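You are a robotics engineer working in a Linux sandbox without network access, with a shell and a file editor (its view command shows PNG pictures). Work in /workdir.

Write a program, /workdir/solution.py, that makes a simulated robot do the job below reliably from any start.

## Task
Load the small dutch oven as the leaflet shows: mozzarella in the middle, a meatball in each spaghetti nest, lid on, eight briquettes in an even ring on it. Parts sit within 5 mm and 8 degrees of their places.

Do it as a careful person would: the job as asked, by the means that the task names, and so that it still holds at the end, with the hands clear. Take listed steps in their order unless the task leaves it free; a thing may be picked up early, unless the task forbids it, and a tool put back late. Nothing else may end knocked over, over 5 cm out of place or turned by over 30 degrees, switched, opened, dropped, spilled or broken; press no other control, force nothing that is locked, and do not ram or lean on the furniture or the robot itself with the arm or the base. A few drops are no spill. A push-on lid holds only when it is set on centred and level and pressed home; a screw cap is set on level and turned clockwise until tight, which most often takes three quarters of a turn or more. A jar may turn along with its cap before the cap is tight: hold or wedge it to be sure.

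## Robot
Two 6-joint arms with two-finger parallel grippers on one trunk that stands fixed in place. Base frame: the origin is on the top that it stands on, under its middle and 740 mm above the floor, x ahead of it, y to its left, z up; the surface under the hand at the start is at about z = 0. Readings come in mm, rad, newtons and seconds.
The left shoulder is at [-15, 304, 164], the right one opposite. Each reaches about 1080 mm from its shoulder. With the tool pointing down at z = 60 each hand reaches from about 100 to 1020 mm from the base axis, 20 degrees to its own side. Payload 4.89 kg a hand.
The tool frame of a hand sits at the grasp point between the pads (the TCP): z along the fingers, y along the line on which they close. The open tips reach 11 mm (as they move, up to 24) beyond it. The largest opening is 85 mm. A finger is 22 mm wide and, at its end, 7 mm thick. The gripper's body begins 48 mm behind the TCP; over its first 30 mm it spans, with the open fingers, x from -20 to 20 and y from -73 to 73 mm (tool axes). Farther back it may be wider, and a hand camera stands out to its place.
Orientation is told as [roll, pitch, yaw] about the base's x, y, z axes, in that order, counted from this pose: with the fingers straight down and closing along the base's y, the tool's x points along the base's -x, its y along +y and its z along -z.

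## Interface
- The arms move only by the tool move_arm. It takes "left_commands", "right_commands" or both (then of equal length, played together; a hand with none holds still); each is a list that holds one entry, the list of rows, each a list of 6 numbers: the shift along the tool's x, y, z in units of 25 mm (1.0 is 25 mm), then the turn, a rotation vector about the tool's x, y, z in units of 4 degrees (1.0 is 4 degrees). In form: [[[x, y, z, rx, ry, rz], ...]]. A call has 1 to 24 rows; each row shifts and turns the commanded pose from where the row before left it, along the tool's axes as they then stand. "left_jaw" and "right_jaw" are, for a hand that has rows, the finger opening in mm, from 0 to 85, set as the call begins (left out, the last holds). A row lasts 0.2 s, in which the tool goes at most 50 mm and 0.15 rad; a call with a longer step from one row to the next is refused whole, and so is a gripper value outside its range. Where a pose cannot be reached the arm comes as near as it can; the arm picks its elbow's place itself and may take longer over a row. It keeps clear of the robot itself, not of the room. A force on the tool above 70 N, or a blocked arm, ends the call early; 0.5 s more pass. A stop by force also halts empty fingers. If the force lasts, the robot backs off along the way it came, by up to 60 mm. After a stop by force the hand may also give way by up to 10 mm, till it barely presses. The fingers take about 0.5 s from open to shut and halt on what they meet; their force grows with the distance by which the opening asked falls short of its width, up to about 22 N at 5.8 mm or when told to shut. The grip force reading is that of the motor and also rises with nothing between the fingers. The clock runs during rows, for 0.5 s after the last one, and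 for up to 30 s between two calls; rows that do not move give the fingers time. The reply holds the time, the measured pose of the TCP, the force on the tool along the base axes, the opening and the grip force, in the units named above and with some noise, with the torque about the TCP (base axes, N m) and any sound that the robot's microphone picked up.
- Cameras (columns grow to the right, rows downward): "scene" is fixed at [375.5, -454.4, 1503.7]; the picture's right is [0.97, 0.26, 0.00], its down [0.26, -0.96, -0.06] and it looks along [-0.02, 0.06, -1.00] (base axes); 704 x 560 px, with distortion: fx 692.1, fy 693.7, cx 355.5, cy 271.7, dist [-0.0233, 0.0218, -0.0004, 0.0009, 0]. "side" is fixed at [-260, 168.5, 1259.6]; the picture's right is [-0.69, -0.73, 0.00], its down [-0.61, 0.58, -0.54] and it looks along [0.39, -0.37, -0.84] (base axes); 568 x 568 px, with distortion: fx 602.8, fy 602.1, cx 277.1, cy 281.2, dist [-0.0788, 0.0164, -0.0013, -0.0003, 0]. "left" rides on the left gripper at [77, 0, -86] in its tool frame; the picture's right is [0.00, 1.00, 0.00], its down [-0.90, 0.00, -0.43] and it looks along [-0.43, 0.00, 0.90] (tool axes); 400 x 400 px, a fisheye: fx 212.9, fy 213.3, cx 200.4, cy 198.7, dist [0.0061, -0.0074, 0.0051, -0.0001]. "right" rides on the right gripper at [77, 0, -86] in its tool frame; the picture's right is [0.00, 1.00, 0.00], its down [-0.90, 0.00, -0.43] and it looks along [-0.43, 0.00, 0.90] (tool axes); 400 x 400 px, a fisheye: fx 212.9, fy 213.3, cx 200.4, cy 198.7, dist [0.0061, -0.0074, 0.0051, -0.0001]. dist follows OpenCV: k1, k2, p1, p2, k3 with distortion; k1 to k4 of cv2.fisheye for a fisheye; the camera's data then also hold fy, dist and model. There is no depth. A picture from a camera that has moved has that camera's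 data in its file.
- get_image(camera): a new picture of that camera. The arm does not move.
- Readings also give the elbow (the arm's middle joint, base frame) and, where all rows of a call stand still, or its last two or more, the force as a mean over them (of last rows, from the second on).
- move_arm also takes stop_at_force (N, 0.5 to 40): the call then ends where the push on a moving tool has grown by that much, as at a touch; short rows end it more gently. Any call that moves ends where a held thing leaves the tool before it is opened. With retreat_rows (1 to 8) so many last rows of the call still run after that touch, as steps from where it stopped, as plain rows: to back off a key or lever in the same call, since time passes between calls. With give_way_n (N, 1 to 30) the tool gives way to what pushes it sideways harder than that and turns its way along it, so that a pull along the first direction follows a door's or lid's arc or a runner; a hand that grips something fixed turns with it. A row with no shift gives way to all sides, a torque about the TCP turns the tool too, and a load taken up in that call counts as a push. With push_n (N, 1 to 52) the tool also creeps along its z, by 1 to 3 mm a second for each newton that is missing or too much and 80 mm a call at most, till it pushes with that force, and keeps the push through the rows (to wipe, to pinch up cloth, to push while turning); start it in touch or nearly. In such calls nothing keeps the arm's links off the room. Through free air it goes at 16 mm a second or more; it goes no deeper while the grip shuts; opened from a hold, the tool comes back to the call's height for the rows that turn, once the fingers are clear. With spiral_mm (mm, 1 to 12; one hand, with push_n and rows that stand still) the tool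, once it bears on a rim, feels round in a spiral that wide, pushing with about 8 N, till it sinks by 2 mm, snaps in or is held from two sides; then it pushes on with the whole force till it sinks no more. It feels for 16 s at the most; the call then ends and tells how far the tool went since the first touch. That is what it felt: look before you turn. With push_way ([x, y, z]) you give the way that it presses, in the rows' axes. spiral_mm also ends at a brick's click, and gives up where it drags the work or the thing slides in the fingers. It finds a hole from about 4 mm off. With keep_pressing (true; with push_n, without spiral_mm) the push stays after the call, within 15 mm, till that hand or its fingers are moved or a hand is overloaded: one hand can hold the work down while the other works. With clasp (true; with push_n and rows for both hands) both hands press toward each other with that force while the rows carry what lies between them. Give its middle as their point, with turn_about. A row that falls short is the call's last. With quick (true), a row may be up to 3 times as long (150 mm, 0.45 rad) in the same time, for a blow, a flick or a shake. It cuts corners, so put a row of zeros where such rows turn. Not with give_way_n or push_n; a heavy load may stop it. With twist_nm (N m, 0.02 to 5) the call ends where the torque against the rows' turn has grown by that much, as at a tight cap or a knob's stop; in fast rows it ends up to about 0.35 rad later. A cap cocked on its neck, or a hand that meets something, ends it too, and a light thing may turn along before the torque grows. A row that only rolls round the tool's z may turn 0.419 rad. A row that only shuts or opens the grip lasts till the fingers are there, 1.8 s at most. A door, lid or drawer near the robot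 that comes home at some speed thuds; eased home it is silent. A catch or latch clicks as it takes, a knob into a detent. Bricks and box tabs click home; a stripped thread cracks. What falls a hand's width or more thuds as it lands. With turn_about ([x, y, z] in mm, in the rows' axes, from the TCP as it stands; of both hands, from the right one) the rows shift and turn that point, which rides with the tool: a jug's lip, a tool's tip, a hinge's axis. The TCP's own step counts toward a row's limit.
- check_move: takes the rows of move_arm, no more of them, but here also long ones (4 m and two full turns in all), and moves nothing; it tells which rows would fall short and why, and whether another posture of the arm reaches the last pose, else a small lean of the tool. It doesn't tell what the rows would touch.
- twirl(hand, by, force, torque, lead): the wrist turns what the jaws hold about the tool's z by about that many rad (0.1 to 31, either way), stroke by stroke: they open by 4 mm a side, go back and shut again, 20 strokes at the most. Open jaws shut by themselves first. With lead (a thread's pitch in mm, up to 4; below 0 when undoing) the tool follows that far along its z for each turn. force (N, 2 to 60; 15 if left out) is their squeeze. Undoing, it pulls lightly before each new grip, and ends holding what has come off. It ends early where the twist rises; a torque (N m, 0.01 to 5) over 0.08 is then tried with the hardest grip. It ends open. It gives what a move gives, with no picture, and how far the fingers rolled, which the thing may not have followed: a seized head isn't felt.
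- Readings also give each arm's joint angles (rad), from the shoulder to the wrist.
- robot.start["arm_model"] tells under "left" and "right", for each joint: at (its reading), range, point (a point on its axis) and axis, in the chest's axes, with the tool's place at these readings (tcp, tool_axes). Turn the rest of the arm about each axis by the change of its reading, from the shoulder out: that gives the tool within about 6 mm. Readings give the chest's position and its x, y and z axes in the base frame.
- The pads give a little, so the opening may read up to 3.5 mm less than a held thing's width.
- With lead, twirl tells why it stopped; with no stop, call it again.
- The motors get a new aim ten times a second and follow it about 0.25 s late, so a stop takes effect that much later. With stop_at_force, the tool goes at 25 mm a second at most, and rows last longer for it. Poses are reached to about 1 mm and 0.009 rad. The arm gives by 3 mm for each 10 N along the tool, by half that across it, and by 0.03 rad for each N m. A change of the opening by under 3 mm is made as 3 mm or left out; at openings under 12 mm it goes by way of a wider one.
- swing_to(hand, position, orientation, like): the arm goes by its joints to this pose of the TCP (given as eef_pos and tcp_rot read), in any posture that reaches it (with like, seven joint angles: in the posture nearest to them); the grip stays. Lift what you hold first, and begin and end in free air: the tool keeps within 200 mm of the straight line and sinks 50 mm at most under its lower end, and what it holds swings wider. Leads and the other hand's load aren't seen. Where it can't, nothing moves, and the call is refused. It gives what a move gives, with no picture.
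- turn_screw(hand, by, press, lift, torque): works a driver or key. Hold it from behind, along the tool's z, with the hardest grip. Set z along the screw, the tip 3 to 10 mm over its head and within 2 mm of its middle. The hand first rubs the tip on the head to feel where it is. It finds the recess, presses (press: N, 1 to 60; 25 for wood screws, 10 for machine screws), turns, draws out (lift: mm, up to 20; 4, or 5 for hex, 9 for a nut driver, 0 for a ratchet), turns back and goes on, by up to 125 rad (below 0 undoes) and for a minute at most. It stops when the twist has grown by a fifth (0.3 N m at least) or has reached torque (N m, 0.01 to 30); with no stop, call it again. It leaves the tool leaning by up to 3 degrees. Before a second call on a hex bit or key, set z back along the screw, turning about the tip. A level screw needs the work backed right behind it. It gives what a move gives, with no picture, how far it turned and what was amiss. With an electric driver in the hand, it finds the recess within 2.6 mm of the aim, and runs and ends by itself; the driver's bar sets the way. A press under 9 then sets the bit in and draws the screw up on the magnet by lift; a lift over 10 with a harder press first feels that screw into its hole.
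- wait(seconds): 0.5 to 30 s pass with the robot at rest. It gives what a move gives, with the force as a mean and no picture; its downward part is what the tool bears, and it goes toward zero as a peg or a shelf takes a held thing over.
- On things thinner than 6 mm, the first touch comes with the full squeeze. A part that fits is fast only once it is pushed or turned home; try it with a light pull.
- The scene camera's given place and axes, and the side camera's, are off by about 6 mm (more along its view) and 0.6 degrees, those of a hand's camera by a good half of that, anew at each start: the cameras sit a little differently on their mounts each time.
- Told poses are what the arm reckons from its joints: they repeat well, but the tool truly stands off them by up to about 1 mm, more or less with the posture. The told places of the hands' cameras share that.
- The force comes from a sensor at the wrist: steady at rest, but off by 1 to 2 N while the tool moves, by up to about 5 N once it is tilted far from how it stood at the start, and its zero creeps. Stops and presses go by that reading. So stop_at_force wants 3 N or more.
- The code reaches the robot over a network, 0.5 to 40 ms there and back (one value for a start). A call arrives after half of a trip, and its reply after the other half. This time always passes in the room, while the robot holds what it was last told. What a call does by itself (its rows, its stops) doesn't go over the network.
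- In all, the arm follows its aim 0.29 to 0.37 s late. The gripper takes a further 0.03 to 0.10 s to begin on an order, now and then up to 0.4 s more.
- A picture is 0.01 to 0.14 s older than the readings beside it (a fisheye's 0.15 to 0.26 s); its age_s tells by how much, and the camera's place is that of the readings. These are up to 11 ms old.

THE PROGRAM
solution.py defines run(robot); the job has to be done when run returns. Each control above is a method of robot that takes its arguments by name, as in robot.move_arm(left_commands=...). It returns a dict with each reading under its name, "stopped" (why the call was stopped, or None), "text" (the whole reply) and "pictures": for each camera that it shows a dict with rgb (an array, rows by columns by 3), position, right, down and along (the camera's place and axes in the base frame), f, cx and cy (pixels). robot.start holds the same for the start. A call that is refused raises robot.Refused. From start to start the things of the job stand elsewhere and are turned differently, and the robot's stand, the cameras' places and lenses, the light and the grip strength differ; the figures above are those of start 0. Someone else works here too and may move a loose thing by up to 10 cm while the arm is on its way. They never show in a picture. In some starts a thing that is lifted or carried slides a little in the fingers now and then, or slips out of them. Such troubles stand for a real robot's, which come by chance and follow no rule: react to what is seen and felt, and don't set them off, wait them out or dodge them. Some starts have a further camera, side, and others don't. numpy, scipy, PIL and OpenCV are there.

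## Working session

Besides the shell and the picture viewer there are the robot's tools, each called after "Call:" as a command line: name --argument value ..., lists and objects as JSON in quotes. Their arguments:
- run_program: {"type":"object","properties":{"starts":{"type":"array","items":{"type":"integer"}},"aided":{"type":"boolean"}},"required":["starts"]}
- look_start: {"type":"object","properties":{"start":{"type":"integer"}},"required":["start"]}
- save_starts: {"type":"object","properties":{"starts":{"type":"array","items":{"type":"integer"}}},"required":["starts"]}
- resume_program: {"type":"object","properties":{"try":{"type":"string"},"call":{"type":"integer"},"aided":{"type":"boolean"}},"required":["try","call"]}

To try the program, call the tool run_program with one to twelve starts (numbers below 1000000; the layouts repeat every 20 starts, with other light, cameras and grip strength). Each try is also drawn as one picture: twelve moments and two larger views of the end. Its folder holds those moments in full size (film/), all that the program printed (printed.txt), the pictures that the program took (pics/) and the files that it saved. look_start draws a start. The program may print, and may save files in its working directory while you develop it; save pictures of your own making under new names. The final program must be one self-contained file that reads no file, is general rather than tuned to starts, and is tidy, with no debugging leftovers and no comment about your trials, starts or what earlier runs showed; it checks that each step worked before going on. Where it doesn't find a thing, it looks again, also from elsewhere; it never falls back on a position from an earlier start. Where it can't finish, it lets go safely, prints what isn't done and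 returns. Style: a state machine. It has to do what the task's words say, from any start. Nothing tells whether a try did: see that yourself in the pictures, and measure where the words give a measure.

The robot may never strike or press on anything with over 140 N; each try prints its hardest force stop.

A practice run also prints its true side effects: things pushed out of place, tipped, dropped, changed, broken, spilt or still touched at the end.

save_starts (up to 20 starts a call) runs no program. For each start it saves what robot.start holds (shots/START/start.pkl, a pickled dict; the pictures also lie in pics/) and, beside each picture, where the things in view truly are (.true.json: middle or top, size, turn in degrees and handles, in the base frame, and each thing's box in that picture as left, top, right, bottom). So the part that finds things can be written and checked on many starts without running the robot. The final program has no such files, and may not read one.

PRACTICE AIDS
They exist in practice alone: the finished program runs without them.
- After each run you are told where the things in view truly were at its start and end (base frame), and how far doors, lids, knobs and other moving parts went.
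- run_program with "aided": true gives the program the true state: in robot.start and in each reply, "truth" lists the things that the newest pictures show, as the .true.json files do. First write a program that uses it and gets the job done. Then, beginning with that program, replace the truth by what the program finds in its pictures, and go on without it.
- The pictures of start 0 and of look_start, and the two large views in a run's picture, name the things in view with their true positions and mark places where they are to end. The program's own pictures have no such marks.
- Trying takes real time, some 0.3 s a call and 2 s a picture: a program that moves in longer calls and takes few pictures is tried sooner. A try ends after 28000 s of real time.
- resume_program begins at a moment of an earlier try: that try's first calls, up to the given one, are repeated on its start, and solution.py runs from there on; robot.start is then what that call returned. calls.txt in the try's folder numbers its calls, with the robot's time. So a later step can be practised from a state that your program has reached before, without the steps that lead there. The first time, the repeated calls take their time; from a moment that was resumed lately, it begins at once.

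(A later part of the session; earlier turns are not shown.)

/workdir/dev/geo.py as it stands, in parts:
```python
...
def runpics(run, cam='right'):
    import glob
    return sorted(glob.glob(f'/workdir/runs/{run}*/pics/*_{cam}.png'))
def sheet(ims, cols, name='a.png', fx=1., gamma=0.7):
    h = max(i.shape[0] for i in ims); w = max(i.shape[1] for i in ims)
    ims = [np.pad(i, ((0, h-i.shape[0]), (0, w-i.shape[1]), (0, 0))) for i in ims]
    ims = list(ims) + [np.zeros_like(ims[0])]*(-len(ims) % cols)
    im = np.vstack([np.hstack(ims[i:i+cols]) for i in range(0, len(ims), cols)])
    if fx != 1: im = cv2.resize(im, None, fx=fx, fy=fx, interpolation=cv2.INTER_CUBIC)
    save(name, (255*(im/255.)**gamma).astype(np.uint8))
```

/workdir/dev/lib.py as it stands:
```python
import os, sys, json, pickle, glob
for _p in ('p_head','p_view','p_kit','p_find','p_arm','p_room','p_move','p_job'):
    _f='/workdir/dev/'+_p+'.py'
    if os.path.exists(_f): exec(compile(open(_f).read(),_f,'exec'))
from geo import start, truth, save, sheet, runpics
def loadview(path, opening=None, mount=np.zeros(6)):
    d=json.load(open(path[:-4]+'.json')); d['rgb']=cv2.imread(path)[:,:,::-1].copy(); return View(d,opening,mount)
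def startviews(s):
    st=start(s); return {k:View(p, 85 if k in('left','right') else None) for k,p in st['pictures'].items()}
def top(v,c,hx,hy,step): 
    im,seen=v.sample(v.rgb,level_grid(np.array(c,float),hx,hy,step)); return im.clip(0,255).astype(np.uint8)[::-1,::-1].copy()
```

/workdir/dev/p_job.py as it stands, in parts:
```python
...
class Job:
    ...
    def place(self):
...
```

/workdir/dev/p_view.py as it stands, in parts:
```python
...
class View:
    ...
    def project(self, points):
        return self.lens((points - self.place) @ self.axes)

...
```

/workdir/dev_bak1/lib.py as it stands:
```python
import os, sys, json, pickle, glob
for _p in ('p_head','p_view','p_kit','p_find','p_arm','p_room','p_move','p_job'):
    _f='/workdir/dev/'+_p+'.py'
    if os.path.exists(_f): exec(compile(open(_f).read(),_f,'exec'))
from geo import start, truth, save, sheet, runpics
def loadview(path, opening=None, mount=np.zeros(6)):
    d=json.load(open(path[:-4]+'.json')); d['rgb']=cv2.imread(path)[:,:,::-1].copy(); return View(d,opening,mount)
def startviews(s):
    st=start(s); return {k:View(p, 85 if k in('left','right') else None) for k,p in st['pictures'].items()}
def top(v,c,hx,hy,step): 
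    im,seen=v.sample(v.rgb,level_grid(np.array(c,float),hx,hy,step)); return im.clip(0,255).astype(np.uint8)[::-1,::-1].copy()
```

```bash
cd /workdir/runs/011_start13 && ls && wc -l trace.txt && head -230 trace.txt | cut -c1-200
```

```text
calls.txt
film
film.png
log.pkl
pics
printed.txt
solution.py
trace.txt
487 trace.txt
SURVEY t=0 call=0 right 
INSPECT t=0 call=0 right 
    pic 0 call 5 right [375.2 -99.8 307.7] [-0. 13.]
    pic 1 call 8 right [285.2 -60.2 157.3] [135.   12.9]
    pic 2 call 12 right [ 308.8 -153.6  227.7] [-105.    13.1]
    pic 3 call 16 right [352.1 -52.6 157.8] [59.8 13.5]
   known {'nest': 1, 'meat': 2, 'briq': 1}
   known {'nest': 2, 'meat': 3, 'briq': 1}
   known {'nest': 2, 'meat': 3, 'briq': 1}
   known {'nest': 3, 'meat': 3, 'briq': 7, 'lid': 1, 'mozz': 1}
   measured oven [ 324.1 -100.     0. ] 0.1 moved 4.1 mount [-1.8, -3.04, 1.12, -0.55, 0.22, 0.08]
    pic 4 call 19 right [ 268.6 -100.4  146.7] [-179.7   13.4]
   oven [ 324.4 -100.1    0. ] 0.1 done 0 cpu 8.2
APPROACH t=38 call=19 right mozzarella
    pic 5 call 26 left [ 382.3 -100.2  310.7] [ 0.1 13. ]
    pic 6 call 30 left [269.8 -90.2 157.5] [165.2  13. ]
   SNAG the oven has moved between two looks
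RECOVER t=62 call=30 left mozzarella
INSPECT t=68 call=34 left mozzarella
    pic 7 call 37 left [ 324.5 -161.2  307.1] [-89.9  12.9]
    pic 8 call 41 left [332.9 -45.3 157.9] [75.1 13. ]
   SNAG the oven has moved between two looks
   oven [318.6 -99.8   0. ] 0.1 done 0 cpu 0.3
RECOVER t=79 call=41 left mozzarella
INSPECT t=84 call=45 left mozzarella
    pic 9 call 48 left [304.1 -46.2 307.9] [104.8  13. ]
    pic 10 call 51 left [ 369.3 -140.1  157.9] [-45.1  13.1]
   SNAG the oven doesn't show
   oven [ 329.6 -100.7    0. ] 0.1 done 0 cpu 0.3
RECOVER t=92 call=51 left mozzarella
INSPECT t=98 call=55 left mozzarella
    pic 11 call 58 left [ 328.1 -101.4  314.2] [-149.9    0.5]
    pic 12 call 62 left [370.7 -67.9 157.1] [29.9 13.1]
   SNAG the oven has moved between two looks
   oven [322.5 -95.    0. ] 0.1 done 0 cpu 0.3
RECOVER t=109 call=62 left mozzarella
INSPECT t=115 call=66 left mozzarella
    pic 13 call 69 left [ 322.7 -150.8  308.2] [-89.7  13. ]
    pic 14 call 72 left [264.5 -84.5 158.1] [165.   13.1]
   SNAG the oven has moved between two looks
   oven [318.  -99.2   0. ] 0.1 done 0 cpu 0.3
RECOVER t=124 call=72 left mozzarella
INSPECT t=129 call=76 left mozzarella
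    pic 15 call 80 left [374.2 -99.3 308.7] [-0.2 13. ]
    pic 16 call 83 left [323.7 -49.4 157.3] [89.9 12.8]
    pic 17 call 87 left [ 316.3 -115.3  235.8] [-134.9    0.1]
   SNAG the oven has moved between two looks
   oven [ 329.6 -102.6    0. ] 0.1 done 0 cpu 0.4
RECOVER t=149 call=87 left mozzarella
INSPECT t=154 call=91 left mozzarella
    pic 18 call 94 left [ 368.6 -142.3  307.1] [-45.3  13.3]
    pic 19 call 97 left [265.8 -89.1 158.4] [165.4  13.1]
   SNAG the oven has moved between two looks
   oven [ 319.3 -102.7    0. ] 0.1 done 0 cpu 0.3
RECOVER t=163 call=97 left mozzarella
INSPECT t=169 call=101 left mozzarella
    pic 20 call 105 left [348.1 -54.1 307.3] [59.6 13.4]
    pic 21 call 108 left [ 328.6 -160.1  157.2] [-89.5  13. ]
   SNAG the oven doesn't show
   oven [ 328.2 -104.4    0. ] 0.1 done 0 cpu 0.3
RECOVER t=183 call=108 left mozzarella
INSPECT t=189 call=112 left mozzarella
    pic 22 call 115 left [280.6 -75.6 306.7] [149.7  13.4]
    pic 23 call 119 left [380.9 -81.5 158.1] [14.9 13.2]
   SNAG the oven has moved between two looks
   oven [327.7 -95.9   0. ] 0.1 done 0 cpu 0.3
RECOVER t=202 call=119 left mozzarella
INSPECT t=208 call=123 left mozzarella
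    pic 24 call 126 left [327.6 -41.2 307.5] [90.1 12.9]
    pic 25 call 130 left [ 305.5 -124.8  167.8] [-134.9    0.1]
    pic 26 call 133 left [ 361.5 -136.9  227.8] [-45.2  13.1]
    pic 27 call 136 left [265.7 -88.7 157.7] [165.2  13.2]
   SNAG the oven has moved between two looks
   oven [ 319.7 -103.6    0. ] 0.1 done 0 cpu 0.6
RECOVER t=229 call=136 left mozzarella
INSPECT t=234 call=140 left mozzarella
    pic 28 call 144 left [368.5 -75.5 307.5] [29.8 13.5]
    pic 29 call 147 left [ 326.9 -160.3  156.8] [-89.9  13.4]
    pic 30 call 151 left [304.6 -45.4 227.3] [104.7  13.2]
   SNAG the oven has moved between two looks
   oven [319.4 -99.3   0. ] 0.1 done 0 cpu 0.5
RECOVER t=255 call=151 left mozzarella
INSPECT t=260 call=155 left mozzarella
    pic 31 call 158 left [ 373.8 -113.5  307.3] [-14.7  13.3]
    pic 32 call 161 left [ 292.7 -122.6  167.4] [-150.2    0. ]
   SNAG the oven doesn't show
   oven [ 322.4 -105.4    0. ] 0.1 done 0 cpu 0.3
RECOVER t=270 call=161 left mozzarella
INSPECT t=275 call=165 left mozzarella
    pic 33 call 169 left [321.9 -49.1 307.9] [89.8 13. ]
    pic 34 call 173 left [ 343.7 -155.6  158. ] [-74.9  13.1]
   SNAG the oven doesn't show
   oven [ 329.2 -101.6    0. ] 0.1 done 0 cpu 0.4
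RECOVER t=291 call=173 left mozzarella
INSPECT t=296 call=177 left mozzarella
    pic 35 call 180 left [274.3 -87.8 307.7] [165.3  13.4]
    pic 36 call 184 left [380.  -79.8 157.3] [14.9 13.4]
   SNAG the oven has moved between two looks
   oven [326.3 -94.8   0. ] 0.1 done 0 cpu 0.4
RECOVER t=309 call=184 left mozzarella
INSPECT t=314 call=188 left mozzarella
    pic 37 call 192 left [325.7 -95.1 313.9] [-134.9    0.1]
    pic 38 call 196 left [320.3 -39.5 158.2] [89.9 13.1]
   SNAG the oven has moved between two looks
   oven [320.7 -95.3   0. ] 0.1 done 0 cpu 0.3
RECOVER t=329 call=196 left mozzarella
INSPECT t=334 call=200 left mozzarella
    pic 39 call 203 left [ 369.6 -123.4  307.3] [-29.8  13. ]
    pic 40 call 207 left [266.7 -89.1 157.7] [164.8  13.1]
   SNAG the oven has moved between two looks
   oven [ 321.  -104.5    0. ] 0.1 done 0 cpu 0.3
RECOVER t=346 call=207 left mozzarella
INSPECT t=351 call=211 left mozzarella
    pic 41 call 214 left [ 320.8 -160.3  307.9] [-90.2  13.1]
    pic 42 call 217 left [356.3 -60.8 157.2] [45.2 13.1]
    pic 43 call 220 left [312.8 -51.1 227.7] [104.9  12.9]
    pic 44 call 223 left [ 378.  -127.9  158.2] [-29.9  13. ]
   SNAG the oven has moved between two looks
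   oven [329.9 -99.8   0. ] 0.1 done 0 cpu 0.6
RECOVER t=369 call=223 left mozzarella
INSPECT t=375 call=227 left mozzarella
    pic 45 call 230 left [ 329.7 -100.   314.2] [-135.1   -0.2]
    pic 46 call 233 left [267.8 -80.  157.8] [165.2  12.8]
    pic 47 call 237 left [376.5 -69.5 227.8] [29.6 12.9]
    pic 48 call 240 left [ 341.8 -159.2  157.4] [-74.8  12.9]
   known {'nest': 3, 'meat': 3, 'briq': 7, 'lid': 1, 'mozz': 1}
   known {'nest': 3, 'meat': 3, 'briq': 7, 'lid': 1, 'mozz': 1}
   known {'nest': 3, 'meat': 3, 'briq': 7, 'lid': 1, 'mozz': 1}
   known {'nest': 3, 'meat': 3, 'briq': 8, 'lid': 1, 'mozz': 1}
   measured oven [ 325.  -100.3    0. ] 1.1 moved 5.0 mount [1.98, 0.45, 4.0, 0.05, 0.75, -0.46]
    pic 49 call 244 left [310.4 -46.2 147.7] [105.   12.9]
   oven [ 325.  -100.4    0. ] 1.1 done 0 cpu 9.2
APPROACH t=410 call=244 left mozzarella
    pic 50 call 248 left [204.9 233.4  93.5] [-59.9  13. ]
   thing [175.9 282.8   4. ] q0.87 err [ 0.9 -1.2 -0. ]
PICK t=418 call=248 left mozzarella
      249 jaw 46.0 [204.9 233.4  93.4] F [ 0.5 -1.2  0.1] w 46.5 g 0.0  
    pic 51 call 252 left [178.8 277.6  70.9] [-59.9  20.6]
      253 rows 5 [179.8 277.9  55.2] F [ 0.4 -1.1  0.6] w 46.5 g 0.1  
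      254 rows 10 [178.5 277.9  33.6] F [ 0.3 -1.5  0.9] w 46.5 g 0.1  
      255 jaw 34.5 [178.5 277.8  33.6] F [ 0.2 -1.9  0.9] w 35.3 g 1.8  
   thing [176.2 283.2   1.7] q0.87 err [ 1.2 -0.8 -2.3]
PLACE t=429 call=256 left mozzarella
    pic 52 call 259 left [ 328.  -105.6  159.8] [-73.9  21. ]
      260 rows 18 [ 326.8 -107.9   77.4] F [ 0.9 -1.1  0.4] w 35.3 g 2.0  
      261 rows 14 [ 326.4 -105.7   64.7] F [ 0.8 -1.   0.2] w 35.3 g 2.1  
      262 jaw 42.0 [ 326.4 -105.7   64.6] F [ 0.4 -0.9  0.3] w 42.0 g 0.0  
INSPECT t=448 call=264 left mozzarella
    pic 53 call 267 left [ 339.7 -153.6  147.5] [-75.   13.2]
   oven [ 325.1 -100.5    0. ] 1.1 done 1 cpu 0.4
      mozz off goal [-1.4  1.3  0. ]  q1.00 err [-0.3 -0.1  0.4] 
APPROACH t=450 call=267 left nest
    pic 54 call 270 left [240.1  53.7  95.8] [-60.   13.2]
   thing [212.3 101.8   4. ] q1.00 err [-0.7 -0.2 -0. ]
PICK t=453 call=270 left nest
      271 jaw 63.0 [240.1  53.7  95.8] F [-0.1 -0.8  0.1] w 63.3 g 0.1  
    pic 55 call 274 left [211.9 101.2  70.4] [-60.   -0.2]
      275 rows 4 [213.  102.2  56.4] F [ 0.  -0.9  0.4] w 63.3 g 0.1  
      276 rows 10 [212.  101.8  33.5] F [ 0.3 -0.4  0.1] w 63.3 g 0.0  
      277 jaw 49.5 [212.  101.8  33.7] F [ 0.2 -0.5  0.6] w 51.1 g 5.0  
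   thing [212.5 101.9   2.6] q1.00 err [-0.5 -0.1 -1.4]
PLACE t=464 call=278 left nest
    pic 56 call 281 left [378.5 -98.8 161.1] [ 1.3 -0.4]
      282 rows 18 [376.2 -98.3  77.8] F [ 0.1 -0.8  0. ] w 51.1 g 4.7  
      283 rows 15 [377.7 -99.8  64.6] F [-0.4 -0.6 -0.1] w 51.1 g 4.7  
      284 jaw 59.0 [377.5 -99.7  63.4] F [-0.1 -0.5 -0.1] w 58.8 g 0.0  
INSPECT t=482 call=286 left nest
    pic 57 call 289 left [ 381.  -100.8  146.9] [-0.2 12.8]
   oven [ 325.3 -100.2    0. ] 1.1 done 2 cpu 0.4
      mozz off goal [-1.4  0.9  0. ]  q1.00 err [-0.1 -0.4  0.4] 
      nest off goal [-1.3 -0.4  0. ]  q0.98 err [-1.7  0.3  0.4] 
APPROACH t=484 call=289 left nest
    pic 58 call 292 left [274.8 209.8  97.2] [29.9 13.1]
   thing [227.6 182.2   4. ] q1.00 err [-0.4 -0.8 -0. ]
PICK t=488 call=292 left nest
      293 jaw 63.0 [274.9 209.7  97.2] F [ 0.1 -1.   0.1] w 62.6 g 0.1  
    pic 59 call 296 left [228.9 181.6  70.6] [-14.7   6.8]
      297 rows 5 [229.4 181.8  54.6] F [-0.2 -0.9  0.4] w 62.6 g 0.1  
      298 rows 10 [229.2 182.7  32.9] F [ 0.2 -0.5  0.5] w 62.6 g 0.0  
      299 jaw 49.5 [229.2 182.7  33.1] F [ 0.5 -1.2  1.2] w 50.8 g 2.6  
   thing [227.6 182.4   1.5] q1.00 err [-0.4 -0.6 -2.5]
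PLACE t=500 call=300 left nest
      302 rows 17 [290.   55.4 147.6] F [ 0.3 -0.4  0. ] w 50.0 g 0.0 stopped in row 11 (left hand): the held thing left the tool; the comma 
   SNAG stopped in row 11 (left hand): the held thing left the tool; the commanded pose is now the measured one
RECOVER t=502 call=302 left nest
PLACE t=505 call=304 left nest
      307 rows 6 [229.2 181.8  45.6] F [ 0.  -0.8  0.5] w 50.0 g 0.0  
      308 rows 15 [229.1 181.9  33.4] F [ 0.2 -1.1  0.3] w 50.0 g 0.0  
      309 jaw 59.0 [229.1 181.9  33.4] F [ 0.7 -1.2  0.8] w 58.8 g 0.1  
INSPECT t=518 call=311 left nest
    pic 60 call 314 left [ 364.  -139.9  146. ] [-45.   13.3]
   oven [ 325.1 -100.5    0. ] 1.1 done 2 cpu 0.4
      mozz off goal [-1.4  1.1  0. ]  q1.00 err [-0.2 -0.4  0.4] 
      nest off goal [-1.2  0.   0. ]  q0.98 err [-1.8  0.5  0.4] 
APPROACH t=522 call=314 left nest
    pic 61 call 317 left [200.6 134.5  93.6] [-120.   13.]
APPROACH t=526 call=317 left nest
    pic 62 call 320 left [228.3 108.   95.9] [179.8  13.1]
   thing [284.8 105.9   4. ] q1.00 err [-1.2 -0.1  4. ]
PICK t=530 call=320 left nest
      321 jaw 63.0 [228.2 108.   95.9] F [ 0.7 -0.1 -0.4] w 62.6 g 0.1  
    pic 63 call 324 left [281.9 106.4  69.4] [179.9  14. ]
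      325 rows 5 [282.2 105.5  51. ] F [ 0.1 -0.8 -0.7] w 62.6 g 0.1  
      326 rows 11 [282.5 106.1  28.7] F [-0.5 -0.3  0. ] w 62.6 g 0.0  
      327 jaw 49.5 [282.5 106.2  29.1] F [-0.2 -0.1  0.8] w 51.4 g 4.5  
   thing [285.4 105.6  -2.7] q1.00 err [-0.6 -0.4 -2.7]
PLACE t=541 call=328 left nest
    pic 64 call 331 left [298.5 -58.6 159.7] [-74.2  13.9]
      332 rows 18 [298.6 -59.3  77.6] F [ 0.2 -0.5  0. ] w 51.4 g 4.5  
      333 rows 15 [298.8 -59.1  64.7] F [ 0.6 -1.8 -0.2] w 51.4 g 3.7  
      334 jaw 59.0 [298.8 -59.1  64.7] F [ 0.4 -1.6  0.3] w 59.1 g 0.0  
INSPECT t=560 call=336 left nest
    pic 65 call 339 left [ 339.1 -154.7  147.5] [-74.9  13.1]
   oven [ 325.5 -100.1    0. ] 1.1 done 2 cpu 0.5
      mozz off goal [-1.4  1.2  0. ]  q1.00 err [0.1 0.1 0.4] 
      nest off goal [-1.1  0.   0. ]  q0.97 err [-1.4  0.9  0.4] 
      nest off goal [-0.8 -2.8 -0. ]  q0.98 err [-0.4 -2.1  0.4] 
APPROACH t=562 call=339 left nest
    pic 66 call 342 left [ 312.7 -111.1  125.2] [-75.5  13. ]
   thing [297.1 -56.6  33.4] q0.98 err [-0.9 -0.6  0.4]
PICK t=564 call=342 left nest
      343 jaw 63.0 [ 312.7 -111.1  125.1] F [ 0.6 -1.4  0.5] w 63.3 g 0.0  
    pic 67 call 346 left [298.5 -60.4  99.5] [-59.7  13.9]
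      347 rows 5 [299.3 -58.9  83.9] F [ 0.  -1.   0.8] w 63.3 g 0.0  
      348 rows 10 [298.  -59.4  62.2] F [ 0.  -0.9  0.4] w 63.3 g 0.0  
      349 jaw 49.5 [298.  -59.4  62.2] F [-0.2 -0.7  1. ] w 50.8 g 3.4  
   thing [297.2 -56.3  30.7] q0.98 err [-0.8 -0.3 -2.3]
PLACE t=576 call=350 left nest
    pic 68 call 353 left [300.  -58.7 159.7] [-58.9  14.2]
      354 rows 18 [300.1 -58.8  77.3] F [ 0.4 -0.6  0.2] w 50.8 g 3.1  
```

View /workdir/runs/011_start13/film.png

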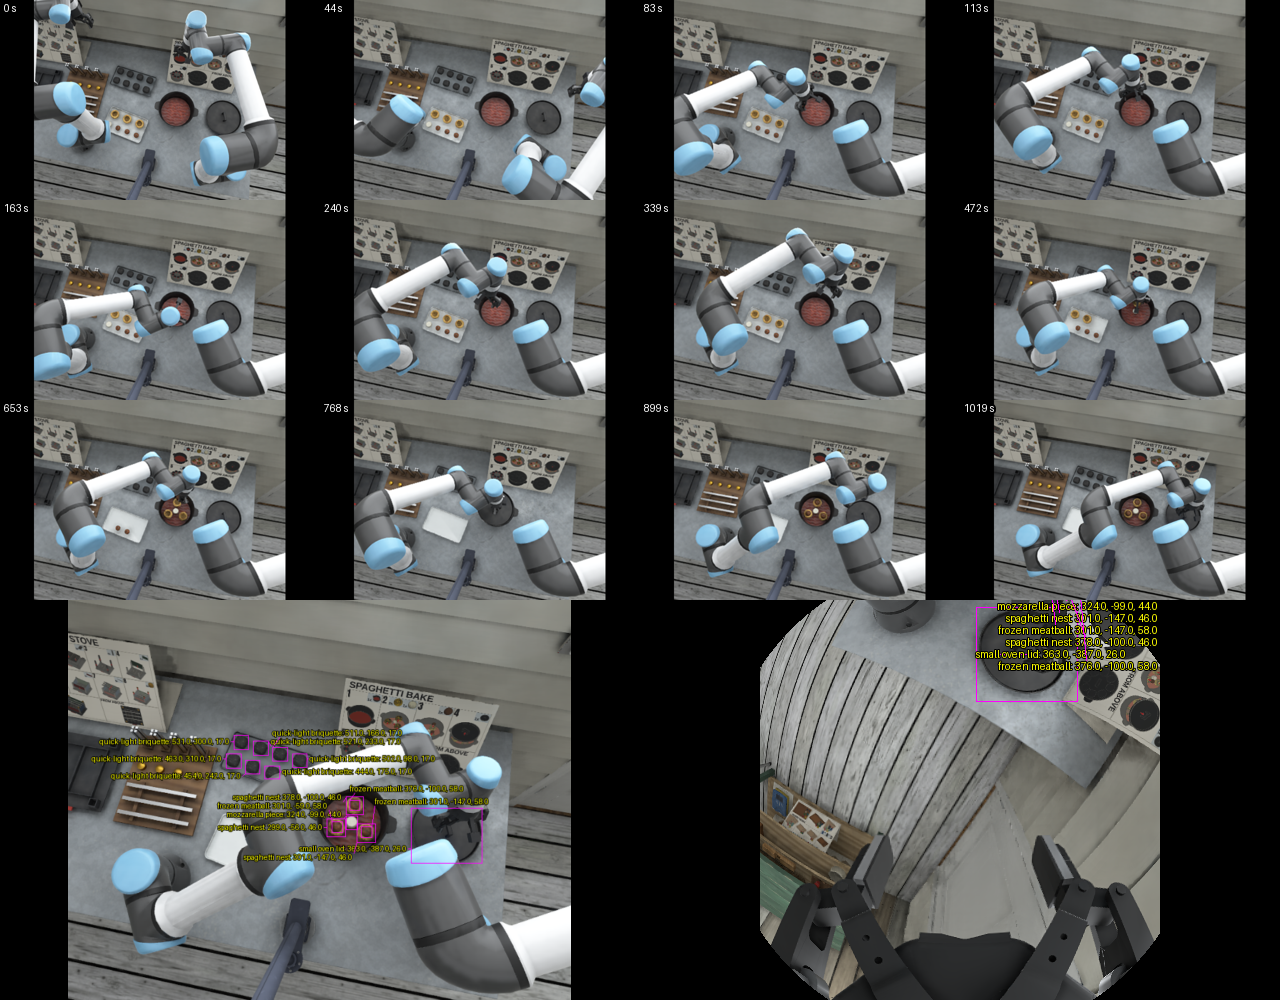

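```bash
cd /workdir/runs/011_start13 && sed -n 231,420p trace.txt | cut -c1-170 | grep -v "rows [45] \|jaw 6[38]\|jaw 39"; tail -12 trace.txt | cut -c1-170; grep -n "" calls.txt | sed -n 300,304p | cut -c1-400
```

```text
      355 rows 15 [300.1 -58.7  64.8] F [ 0.8 -0.9  0.5] w 50.8 g 3.4  
      356 jaw 59.0 [300.1 -58.7  64.8] F [ 0.3 -0.9  1. ] w 59.1 g 0.1  
INSPECT t=592 call=358 left nest
    pic 69 call 361 left [ 353.6 -148.7  147.1] [-59.9  13.4]
   oven [ 325.3 -100.3    0. ] 1.1 done 3 cpu 0.4
      mozz off goal [-1.3  1.2  0. ]  q1.00 err [ 0.1 -0.1  0.4] 
      nest off goal [ 0.1 -2.4 -0. ]  q0.98 err [-0.6 -1.9  0.4] 
      nest off goal [-1.  0.  0.]  q0.97 err [-1.4  0.7  0.4] 
APPROACH t=594 call=361 left nest
    pic 70 call 364 left [227.6 207.9  94.3] [-105.2   13.1]
   thing [242.7 263.3   4. ] q1.00 err [-0.3  0.3 -0. ]
PICK t=598 call=364 left nest
    pic 71 call 368 left [244.5 261.8  70.6] [-44.9  13.8]
      370 rows 10 [244.8 261.4  32.1] F [ 0.2 -0.7  0.7] w 63.3 g 0.1  
      371 jaw 49.5 [244.7 261.3  32.3] F [ 0.1 -1.3  1.7] w 51.1 g 5.5  
   thing [242.8 263.6   1.1] q1.00 err [-0.2  0.6 -2.9]
PLACE t=610 call=372 left nest
    pic 72 call 375 left [ 302.1 -142.1  161. ] [76.2 14.2]
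      376 rows 18 [ 300.1 -142.6   77.7] F [ 0.2 -0.6 -0.4] w 51.1 g 4.9  
      377 rows 15 [ 301.5 -144.    64.5] F [ 0.7 -0.7 -0.1] w 51.1 g 5.1  
      378 jaw 59.0 [ 301.5 -144.    64.5] F [ 0.7 -0.5  0.2] w 59.5 g 0.0  
INSPECT t=629 call=380 left nest
    pic 73 call 383 left [325.9 -44.8 147.6] [89.8 13. ]
   oven [ 325.  -100.3    0. ] 1.1 done 4 cpu 0.5
      mozz off goal [-0.7  0.9  0. ]  q1.00 err [ 0.3 -0.3  0.4] 
      nest off goal [-0.5 -0.1 -0. ]  q1.00 err [-1.2  0.6  0.4] 
      nest off goal [ 0.6 -2.7  0. ]  q1.00 err [-0.5 -2.2  0.4] 
      nest off goal [ 2.2 -0.2 -0. ]  q0.90 err [1.  0.7 0.4] 
APPROACH t=631 call=383 left meatball
    pic 74 call 386 left [197.3 120.   97. ] [15.4 13.1]
   thing [142.7 106.1   4. ] q1.00 err [-0.3 -0.9  0. ]
PICK t=636 call=386 left meatball
    pic 75 call 390 left [143.9 103.9  73.9] [-60.2   7.2]
      392 rows 10 [143.9 104.8  36.3] F [ 0.5 -1.1  0.5] w 39.5 g 0.0  
      393 jaw 25.0 [143.9 104.8  36.4] F [ 0.5 -0.6  0.7] w 30.1 g 13.4  
   thing [142.8 106.3   1.7] q1.00 err [-0.2 -0.7 -2.3]
PLACE t=649 call=394 left meatball
    pic 76 call 397 left [ 378.7 -102.7  168.5] [-59.1   7. ]
      398 rows 16 [ 377.9 -101.3   97.8] F [ 0.8 -0.9  0.3] w 30.1 g 14.0  
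      399 rows 15 [ 378.3 -101.4   85.1] F [-0.1 -1.2  1.3] w 30.1 g 13.3  
      400 jaw 35.0 [ 378.  -101.5   85.4] F [-1.6 -1.2  1.7] w 34.3 g 0.1  
INSPECT t=666 call=402 left meatball
    pic 77 call 405 left [ 352.2 -148.2  147.6] [-59.9  13.2]
   oven [ 325.3 -100.4    0. ] 1.1 done 5 cpu 0.5
      mozz off goal [-1.5  1.2  0. ]  q1.00 err [-0.2 -0.2  0.4] 
      nest off goal [ 0.  -2.4 -0. ]  q1.00 err [-0.7 -2.   0.4] 
      nest off goal [-1.6 -0.   0. ]  q1.00 err [-2.   0.6  0.4] 
      nest off goal [ 1.8  0.2 -0. ]  q0.90 err [0.9 1.  0.4] 
      meat off goal [-2.4  0.   0. ]  q0.86 err [-0.8  0.6  0.9] 
APPROACH t=668 call=405 left meatball
    pic 78 call 408 left [207.9 164.1  95. ] [-0.1 12.9]
   thing [153.3 165.    4. ] q1.00 err [-0.7 -1.   0. ]
PICK t=672 call=408 left meatball
    pic 79 call 412 left [155.5 160.3  72.9] [-60.  14.]
      414 rows 10 [155.8 160.8  36.3] F [ 0.1 -1.2  0.5] w 38.8 g 0.2  
      415 jaw 25.0 [155.8 160.8  36.4] F [ 0.3 -1.3  0.7] w 28.7 g 9.8  
   thing [153.5 165.4   2.3] q1.00 err [-0.5 -0.6 -1.7]
PLACE t=685 call=416 left meatball
    pic 80 call 419 left [300.4 -60.1 170.2] [-59.   13.7]
      420 rows 16 [300.8 -60.3  97.5] F [ 0.2 -1.5  0.3] w 28.7 g 9.8  
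      421 rows 14 [300.7 -60.   85.2] F [ 1.5 -1.4  0.3] w 28.7 g 10.0  
      422 jaw 35.0 [300.7 -60.   85.1] F [ 1.3 -1.2  0.2] w 34.6 g 0.0  
INSPECT t=702 call=424 left meatball
    pic 81 call 427 left [ 353.7 -148.6  147.1] [-60.1  13.1]
   oven [ 325.4 -100.7    0. ] 1.1 done 6 cpu 0.5
      mozz off goal [-1.4  1.3  0. ]  q1.00 err [-0.  -0.4  0.4] 
      nest off goal [ 0.4 -2.6 -0. ]  q0.98 err [-0.2 -2.5  0.4] 
      nest off goal [-1.5  0.2  0. ]  q0.97 err [-1.8  0.5  0.4] 
      nest off goal [ 1.8  0.3 -0. ]  q0.92 err [0.9 0.8 0.4] 
      meat off goal [ 0.9 -2.8  0. ]  q0.82 err [-1.8  0.3  9.9] TILT43 
      meat off goal [-2.   0.2  0. ]  q0.82 err [-0.3  0.6  0.9] 
APPROACH t=704 call=427 left meatball
    pic 82 call 430 left [201.8 183.9  96.2] [-45.  13.]
   thing [164.1 224.5   4. ] q1.00 err [ 0.1 -0.5  0. ]
PICK t=708 call=430 left meatball
    pic 83 call 434 left [166.2 217.2  71.9] [-74.9  20.8]
      436 rows 10 [166.  217.3  36.2] F [ 0.7 -1.   0.4] w 39.2 g 0.0  
      437 jaw 25.0 [166.  217.3  36.2] F [ 0.7 -1.3  0.7] w 29.7 g 12.7  
   thing [164.3 224.7   3.2] q1.00 err [ 0.3 -0.3 -0.8]
PLACE t=720 call=438 left meatball
    pic 84 call 441 left [ 304.6 -152.   170.5] [-44.2  20.9]
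      442 rows 16 [ 306.4 -150.6   98.4] F [ 0.5 -1.2 -0.1] w 29.7 g 12.6  
      443 rows 14 [ 305.5 -152.1   90.2] F [ 0.6 -0.8  0.8] w 29.7 g 12.7 stopped in row 12 (left hand): the force on the tool changed by as muc 
      444 jaw 35.0 [ 305.5 -152.1   90.1] F [ 0.9 -1.2  0.6] w 34.6 g 0.0  
INSPECT t=737 call=446 left meatball
    pic 85 call 449 left [ 373.8 -128.6  146.6] [-30.2  13.2]
   oven [ 325.2 -100.4    0. ] 1.1 done 7 cpu 0.5
      mozz off goal [-1.3  1.1  0. ]  q1.00 err [-0.1 -0.3  0.4] 
      nest off goal [ 0.4 -2.5 -0. ]  q1.00 err [-0.4 -2.2  0.4] 
      nest off goal [ 1.9 -0.  -0. ]  q0.93 err [0.9 0.7 0.4] 
      nest off goal [-1.4 -0.1  0. ]  q1.00 err [-1.9  0.5  0.4] 
      meat off goal [ 0.6 -3.2  0. ]  q0.78 err [-2.2  0.1  9.9] TILT42 
      meat off goal [-2.3 -0.2  0. ]  q0.90 err [-0.8  0.4  0.9] 
      meat off goal [ 1.5 -0.9  0. ]  q0.90 err [ 0.5 -0.2  0.9] 
APPROACH t=739 call=449 left lid
    pic 86 call 452 left [ 374.5 -343.3  153.3] [60.3 13. ]
   thing [ 346.1 -392.3    0.4] q1.00 err [-0.9 -0.3  0.4] y0
PICK t=743 call=452 left lid
      453 jaw 34.0 [ 374.5 -343.3  153.4] F [ 0.3 -0.4  0. ] w 34.3 g 0.2  
    pic 87 call 457 left [ 347.1 -392.    89.3] [-164.6   -6.7]
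      459 rows 10 [ 347.1 -391.9   53.1] F [ 0.4 -0.6  0.1] w 34.3 g 0.0  
      460 jaw 0.0 [ 347.1 -391.8   53.2] F [0.9 0.1 1.3] w 13.6 g 32.8  
   thing [ 346.1 -392.3    0.3] q1.00 err [-0.9 -0.3  0.3] y0
PLACE t=761 call=461 left lid
      464 rows 9 [325.3 -99.  164.7] F [  0.   -1.  -12.2] w 14.0 g 33.3  
      465 rows 14 [325.1 -99.  162.9] F [  0.7  -0.5 -12.4] w 14.0 g 32.4 stopped in row 4 (left hand): the force on the tool changed by as much 
      466 jaw 30.0 [325.1 -99.  162.8] F [ 0.5 -0.5  0. ] w 30.4 g 0.1  
INSPECT t=774 call=468 left lid
    pic 88 call 471 left [ 339.9 -154.2  224.3] [-74.9  12.9]
   oven [ 325.2 -100.4    0. ] 1.1 done 7 cpu 0.5
      lid off goal [1.6 9.5 3.9] 1 q1.00 err [1.8 0.1 7.9] y1 TILT4 tilt 3.2
APPROACH t=776 call=471 left lid
    pic 89 call 474 left [353.7 -42.6 257.6] [60.2 13. ]
   thing [326.8 -90.9 102.9] q1.00 err [1.8 0.1 7.9] y1 TILT4
PICK t=782 call=474 left lid
      475 jaw 34.0 [354.2 -42.5 257.4] F [-0.4 -0.9 -0.4] w 34.3 g 0.0  
    pic 90 call 478 left [326.8 -91.7 191.1] [92.1 -7.1]
      480 rows 10 [323.7 -89.2 157.1] F [ 0.7 -1.6  0.7] w 34.3 g 0.1  
      481 jaw 0.0 [324.1 -89.4 157.3] F [ 2.9 -1.2  0.5] w 14.0 g 32.6  
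   thing [324.1 -88.1 103.2] q1.00 err [-0.9  2.9  8.2] y1 TILT4
PLACE t=794 call=482 left lid
      485 rows 19 [ 359.  -394.8  149.9] F [-0.6 -0.3 -9.7] w 14.0 g 32.9 stopped in row 17 (right hand): the arm was blocked; the commanded pos 
   SNAG stopped in row 17 (right hand): the arm was blocked; the commanded pose is now the measured one
RECOVER t=803 call=485 left lid
PLACE t=805 call=487 left lid
      490 rows 6 [ 346.  -391.6   83.3] F [ 0.9 -0.8  0.1] w 14.0 g 0.0 stopped in row 3 (left hand): the force on the tool changed by as much 
   SNAG the lid met something above its place
RECOVER t=809 call=490 left lid
      492 jaw 8.0 [ 345.9 -391.5   83. ] F [ 0.8 -0.9  0.1] w 8.0 g 0.1  
    pic 91 call 498 left [ 360.9 -337.8  228.7] [75.2 13. ]
   known {'briq': 8, 'mozz': 1, 'nest': 3, 'meat': 3, 'lid': 1}
INSPECT t=825 call=498 left lid
    pic 92 call 501 left [325.6 -44.9 147.2] [89.9 12.9]
   oven [ 325.  -100.2    0. ] 1.1 done 7 cpu 0.5
      mozz off goal [-0.8  0.8  0. ]  q1.00 err [ 0.2 -0.4  0.4] 
      nest off goal [ 1. -3.  0.]  q1.00 err [-0.  -2.5  0.4] 
      nest off goal [ 2.4 -0.3 -0. ]  q0.92 err [1.1 0.7 0.4] 
      nest off goal [-0.8 -0.4  0. ]  q0.98 err [-1.5  0.4  0.4] 
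      meat off goal [-1.7 -0.5  0. ]  q0.92 err [-0.4  0.3  0.9] 
      meat off goal [ 2.2 -1.7  0. ]  q0.93 err [ 0.9 -0.7  0.9] 
      meat off goal [ 1.5 -3.6  0. ]  q0.77 err [-1.5 -0.1  9.9] TILT43 
APPROACH t=829 call=501 left lid
    pic 93 call 504 left [ 389.9 -365.   155.9] [30.3 12.9]
   thing [ 341.4 -392.8    0.5] q1.00 err [-0.6  0.2  0.5] y1
PICK t=833 call=504 left lid
      505 jaw 34.0 [ 390. -365.  156.] F [ 0.2 -1.  -0.1] w 34.3 g 0.0  
    pic 94 call 509 left [ 342.2 -392.6   88.8] [-163.2   -7.1]
      511 rows 10 [ 342.6 -392.8   54.4] F [ 0.3 -0.3  0.7] w 34.3 g 0.0  
      512 jaw 0.0 [ 342.8 -392.5   53.3] F [-0.9  1.6  0.4] w 13.6 g 33.2  
   thing [ 341.4 -392.9    0.5] q1.00 err [-0.6  0.1  0.5] y1
PLACE t=850 call=513 left lid
      516 rows 9 [324.3 -99.2 165.1] F [  0.5  -0.6 -12.5] w 14.0 g 32.8  
      517 rows 15 [324.6 -99.4 164.7] F [  0.4  -0.1 -11.7] w 14.0 g 32.7 stopped in row 3 (left hand): the force on the tool changed by as much 
   SNAG the lid met something above its place
RECOVER t=857 call=517 left lid
PLACE t=860 call=519 left lid
      522 rows 6 [ 342.4 -392.6   76.1] F [  0.3  -0.7 -12.9] w 14.0 g 32.9 stopped in row 5 (left hand): the force on the tool changed by as much 
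   SNAG the lid met something above its place
RECOVER t=866 call=522 left lid
PLACE t=868 call=524 left lid
      527 rows 6 [ 342.1 -392.7   70.8] F [  0.4  -0.6 -12.4] w 14.0 g 33.0 stopped in row 6 (left hand): the force on the tool changed by as much 
   SNAG the lid met something above its place
RECOVER t=871 call=527 left lid
PLACE t=874 call=529 left lid
      532 rows 6 [ 342.  -392.6   67.6] F [  0.4  -0.8 -12.3] w 14.0 g 32.7 stopped in row 6 (left hand): the force on the tool changed by as much 
   SNAG the lid met something above its place
RECOVER t=877 call=532 left lid
PLACE t=880 call=534 left lid
      537 rows 6 [ 343.  -392.2   66.2] F [ 1.2 -0.6 -9.7] w 14.0 g 33.2  
      538 rows 14 [ 342.4 -392.3   64.2] F [  0.3  -1.2 -12.6] w 14.0 g 32.4 stopped in row 4 (left hand): the force on the tool changed by as much 
      539 jaw 30.0 [ 342.4 -392.3   64.9] F [ 0.4 -1.   0.2] w 30.4 g 0.1  
INSPECT t=889 call=541 left lid
    pic 95 call 544 left [271.7 -86.1 148.7] [164.9  13. ]
   oven [ 325.3 -100.3    0. ] 1.1 done 7 cpu 0.6
      mozz off goal [-0.8  1.1  0. ]  q1.00 err [ 0.5 -0.2  0.4] 
      nest off goal [ 2.4  0.  -0. ]  q0.95 err [1.4 1.  0.4] 
      nest off goal [ 0.9 -2.7  0. ]  q1.00 err [ 0.1 -2.2  0.4] 
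      nest off goal [-1.1 -0.2 -0. ]  q0.98 err [-1.6  0.6  0.4] 
      meat off goal [ 1.1 -3.   0. ]  q0.80 err [-1.7  0.5  9.9] TILT43 
RECOVER t=1002 call=604 left lid
PLACE t=1004 call=606 left lid
      609 rows 6 [ 353.2 -390.    75.6] F [  0.2  -0.7 -12.5] w 14.0 g 32.9 stopped in row 5 (left hand): the force on the tool changed by as much 
   SNAG the lid met something above its place
RECOVER t=1007 call=609 left lid
PLACE t=1010 call=611 left lid
      614 rows 6 [ 352.6 -390.3   71.3] F [  0.7  -0.4 -12.1] w 14.0 g 33.1 stopped in row 6 (left hand): the force on the tool changed by as much 
   SNAG the lid met something above its place
FINISH t=1013 call=614 left lid
      615 rows 24 [ 353.1 -390.6   67.6] F [  0.2  -0.6 -12.4] w 14.0 g 32.5 stopped in row 4 (left hand): the force on the tool changed by as much 
      616 jaw 30.0 [ 353.2 -390.3   68. ] F [ 0.4 -0.7  0.1] w 29.7 g 0.1  
   SNAG there is no free way for the left arm
300:300 499.9 s move_arm
301:301 499.9 s check_move
302:302 502.5 s move_arm
303:303 503.5 s wait
304:304 505.1 s move_arm
```

```bash
cd /workdir/dev && cat >> lib.py <<'EOF'
def runlog(run):
    d=glob.glob('/workdir/runs/%s*'%run)[0]; L=pickle.load(open(d+'/log.pkl','rb'))
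    files=sorted(f for f in glob.glob(d+'/pics/*.png') if not os.path.basename(f).startswith('000_'))
    assert len(files)==len(L),(len(files),len(L))
    for l,f in zip(L,files): l['file']=f
    return L
def logview(l,mount=None):
    m=l['mount'] if mount is None else mount
    return loadview(l['file'],l['opening'],np.zeros(6) if m is None else m)
def raw(l): return cv2.imread(l['file'])[:,:,::-1].copy()
EOF
cat > t21.py <<'EOF'
from lib import *
L=runlog('011')
def crop(i,p,h=70):
    v=logview(L[i]); u=v.project(np.array(p,float)).round().astype(int); im=np.pad(raw(L[i]),((200,200),(200,200),(0,0)))
    return cv2.resize(im[u[1]+200-h:u[1]+200+h,u[0]+200-h:u[0]+200+h],(400,400),interpolation=cv2.INTER_CUBIC)
sheet([crop(i,[347,-392,15],60) for i in (4,49,57,85)]+[raw(L[i]) for i in (88,89,90,87)],4,gamma=0.6)
EOF
python t21.py
```

```text
(no output)
```

View /workdir/pics/a.png

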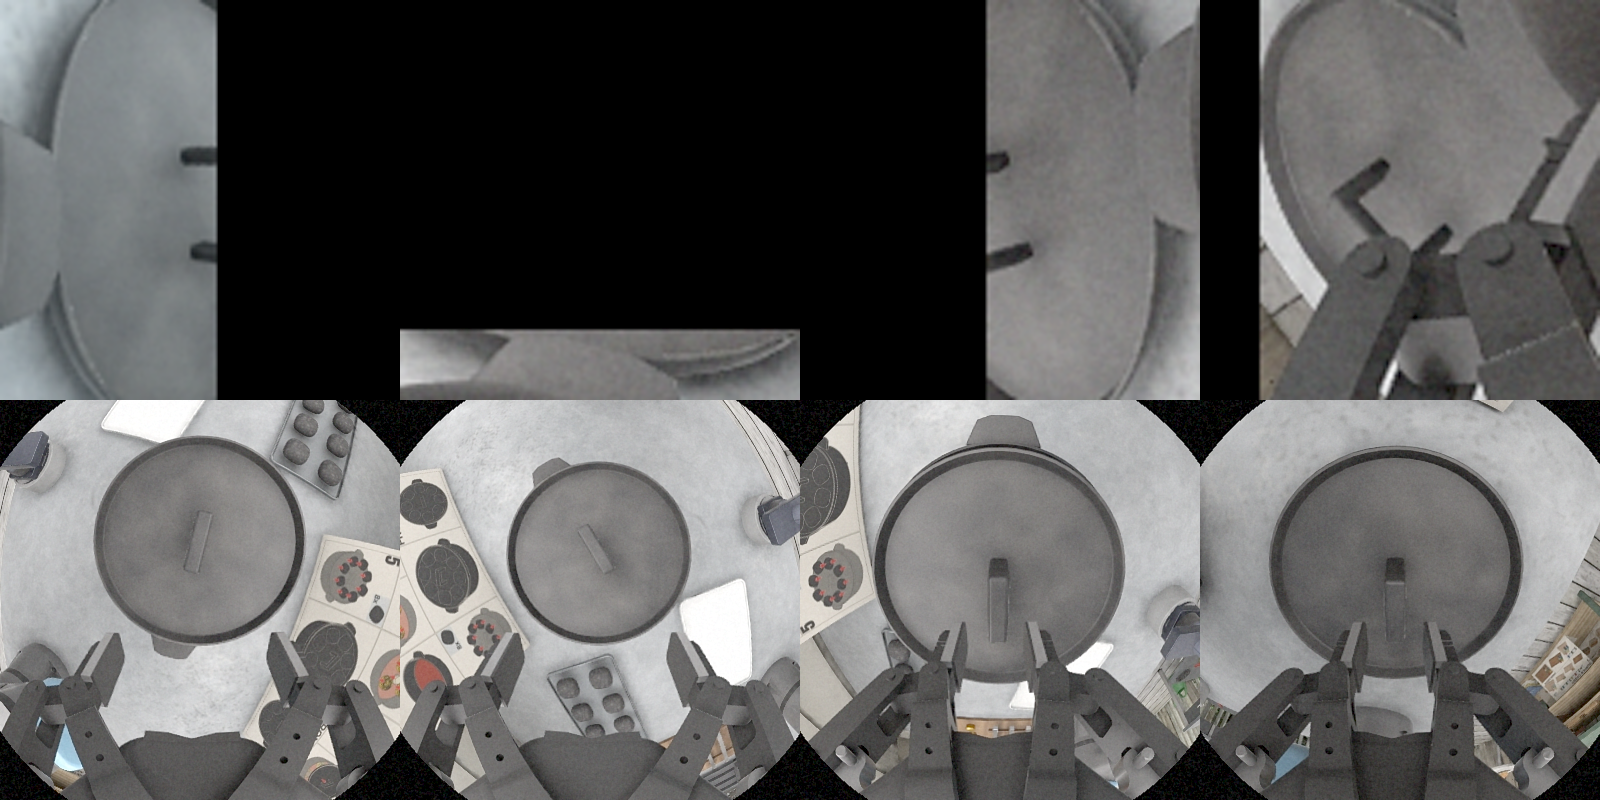

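```bash
cd /workdir/dev && cat > t22.py <<'EOF'
from lib import *
F=runpics('010')[1:]; log=pickle.load(open(glob.glob('/workdir/runs/010*/log.pkl')[0],'rb'))
for i in range(29,38):
    v=loadview(F[i]); tcp=v.place-np.array([-77,0,86]); print(i,log[i][0],v.place.round(1),[(t['centre'],t['yaw'],t['tilt'],t['foot_top_z']) for t in log[i][1] if 'lid' in t['name']], [t['centre'] for t in log[i][1] if 'nest' in t['name']])
EOF
python t22.py; grep -n -A14 "^lid" /workdir/runs/010_start13/printed.txt | cut -c1-220
```

```text
29 look [ 323.2 -100.1  259.5] [([347.0, -392.0, 26.0], 15.0, 0, [0.0, 51.0])] [[243.0, 263.0, 17.0], [298.0, -53.0, 46.0], [298.0, -145.0, 46.0]]
30 look [ 322.9 -100.4  219.2] [([347.0, -392.0, 26.0], 15.0, 0, [0.0, 51.0])] [[243.0, 263.0, 17.0], [298.0, -53.0, 46.0], [298.0, -145.0, 46.0]]
31 held [ 271.7 -411.8  164.8] [([346.0, -392.0, 56.0], 15.0, 0, [30.0, 82.0])] [[243.0, 263.0, 17.0], [322.0, -72.0, 46.0], [309.0, -163.0, 46.0]]
32 held [ 271.6 -412.1  284.5] [([346.0, -393.0, 176.0], 15.0, 0, [150.0, 201.0])] [[243.0, 263.0, 17.0], [322.0, -72.0, 46.0], [309.0, -163.0, 46.0]]
33 above [ 322.8 -176.7  244.6] [([324.0, -100.0, 136.0], 90.0, 0, [110.0, 161.0])] [[243.0, 263.0, 17.0], [322.0, -72.0, 46.0], [309.0, -163.0, 46.0]]
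34 down [ 322.8 -177.1  240.1] [([323.0, -101.0, 131.0], 90.0, 0, [106.0, 157.0])] [[243.0, 263.0, 17.0], [322.0, -72.0, 46.0], [309.0, -163.0, 46.0]]
35 released [ 323.8 -176.8  305.5] [([326.0, -105.0, 130.0], 90.0, 10, [78.0, 182.0])] [[243.0, 263.0, 17.0], [322.0, -72.0, 46.0], [309.0, -163.0, 46.0]]
36 look [ 323.5 -100.5  299. ] [([326.0, -105.0, 130.0], 90.0, 10, [78.0, 182.0])] [[243.0, 263.0, 17.0], [322.0, -72.0, 46.0], [309.0, -163.0, 46.0]]
37 look [ 323.6 -100.   279.6] [([326.0, -105.0, 130.0], 90.0, 10, [78.0, 182.0])] [[243.0, 263.0, 17.0], [322.0, -72.0, 46.0], [309.0, -163.0, 46.0]]
96:lid
97-go [ 347. -392.   50.] [15.  0.] err [ 0.4  0.1 -1.3] [-0.03  0.11 -0.1 ] F [-0.3, 0.0, 0.3] w 39.9 0.2 t 179.3 
98-go [ 347. -392.   50.] [15.  0.] err [ 0.1  0.2 -1.2] [-0.03  0.11 -0.33] F [-2.7, 2.0, 3.0] w 13.6 33.2 t 181.1 
99-go [ 347. -392.   80.] [15.  0.] err [-0.4 -0.2 -0.6] [-0.01  0.06 -0.1 ] F [0.1, -0.2, -12.7] w 13.6 33.4 t 183.4 
100-   held [([346.0, -392.0, 56.0], 15.0, 0, [214.0, 214.0, 51.0])]
101-go [ 347. -392.  200.] [15.  0.] err [-0.4 -0.5 -1.1] [-0.01  0.06 -0.1 ] F [-0.1, 0.2, -12.5] w 13.6 33.3 t 185.8 
102-   held [([346.0, -393.0, 176.0], 15.0, 0, [214.0, 214.0, 51.0])]
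103-go [ 324. -100.  200.] [90.  0.] err [-0.5  0.1 -1.5] [0.   0.   0.18] F [-0.1, -0.3, -12.5] w 13.6 32.9 t 190.5 
104-go [ 324. -100.  160.] [90.  0.] err [-0.5 -0.2 -1.1] [0.   0.   0.18] F [-0.6, 0.2, -12.2] w 13.6 32.8 t 192.2 
105-   above [([324.0, -100.0, 136.0], 90.0, 0, [214.0, 214.0, 51.0])]
106-   TEXT ["stopped in row 9 (right hand): the force on the tool changed by as much as was asked; the commanded pose now lies on the row's line, as far along as the tool got"]
107-go [ 324. -100.  135.] [90.  0.] err [-0.9 -0.2 19.5] [-0.11 -0.    0.18] F [-0.3, 0.1, -12.1] w 13.6 33.0 t 194.6 stopped in row 9 (right hand): the force on the tool changed by as much as was asked; the commanded p
108-   down [([323.0, -101.0, 131.0], 90.0, 0, [214.0, 214.0, 51.0])]
109-go [ 323.1 -100.2  154.5] [90.  0.] err [ 0.7  0.4 -0.1] [-0. -0.  0.] F [-0.2, 0.0, 0.2] w 40.2 0.1 t 196.0 
110-go [ 324. -100.  220.] [90.  0.] err [ 0.5  0.  -0.1] [-0. -0.  0.] F [-0.1, -0.5, -0.2] w 40.2 0.0 t 197.4 
```

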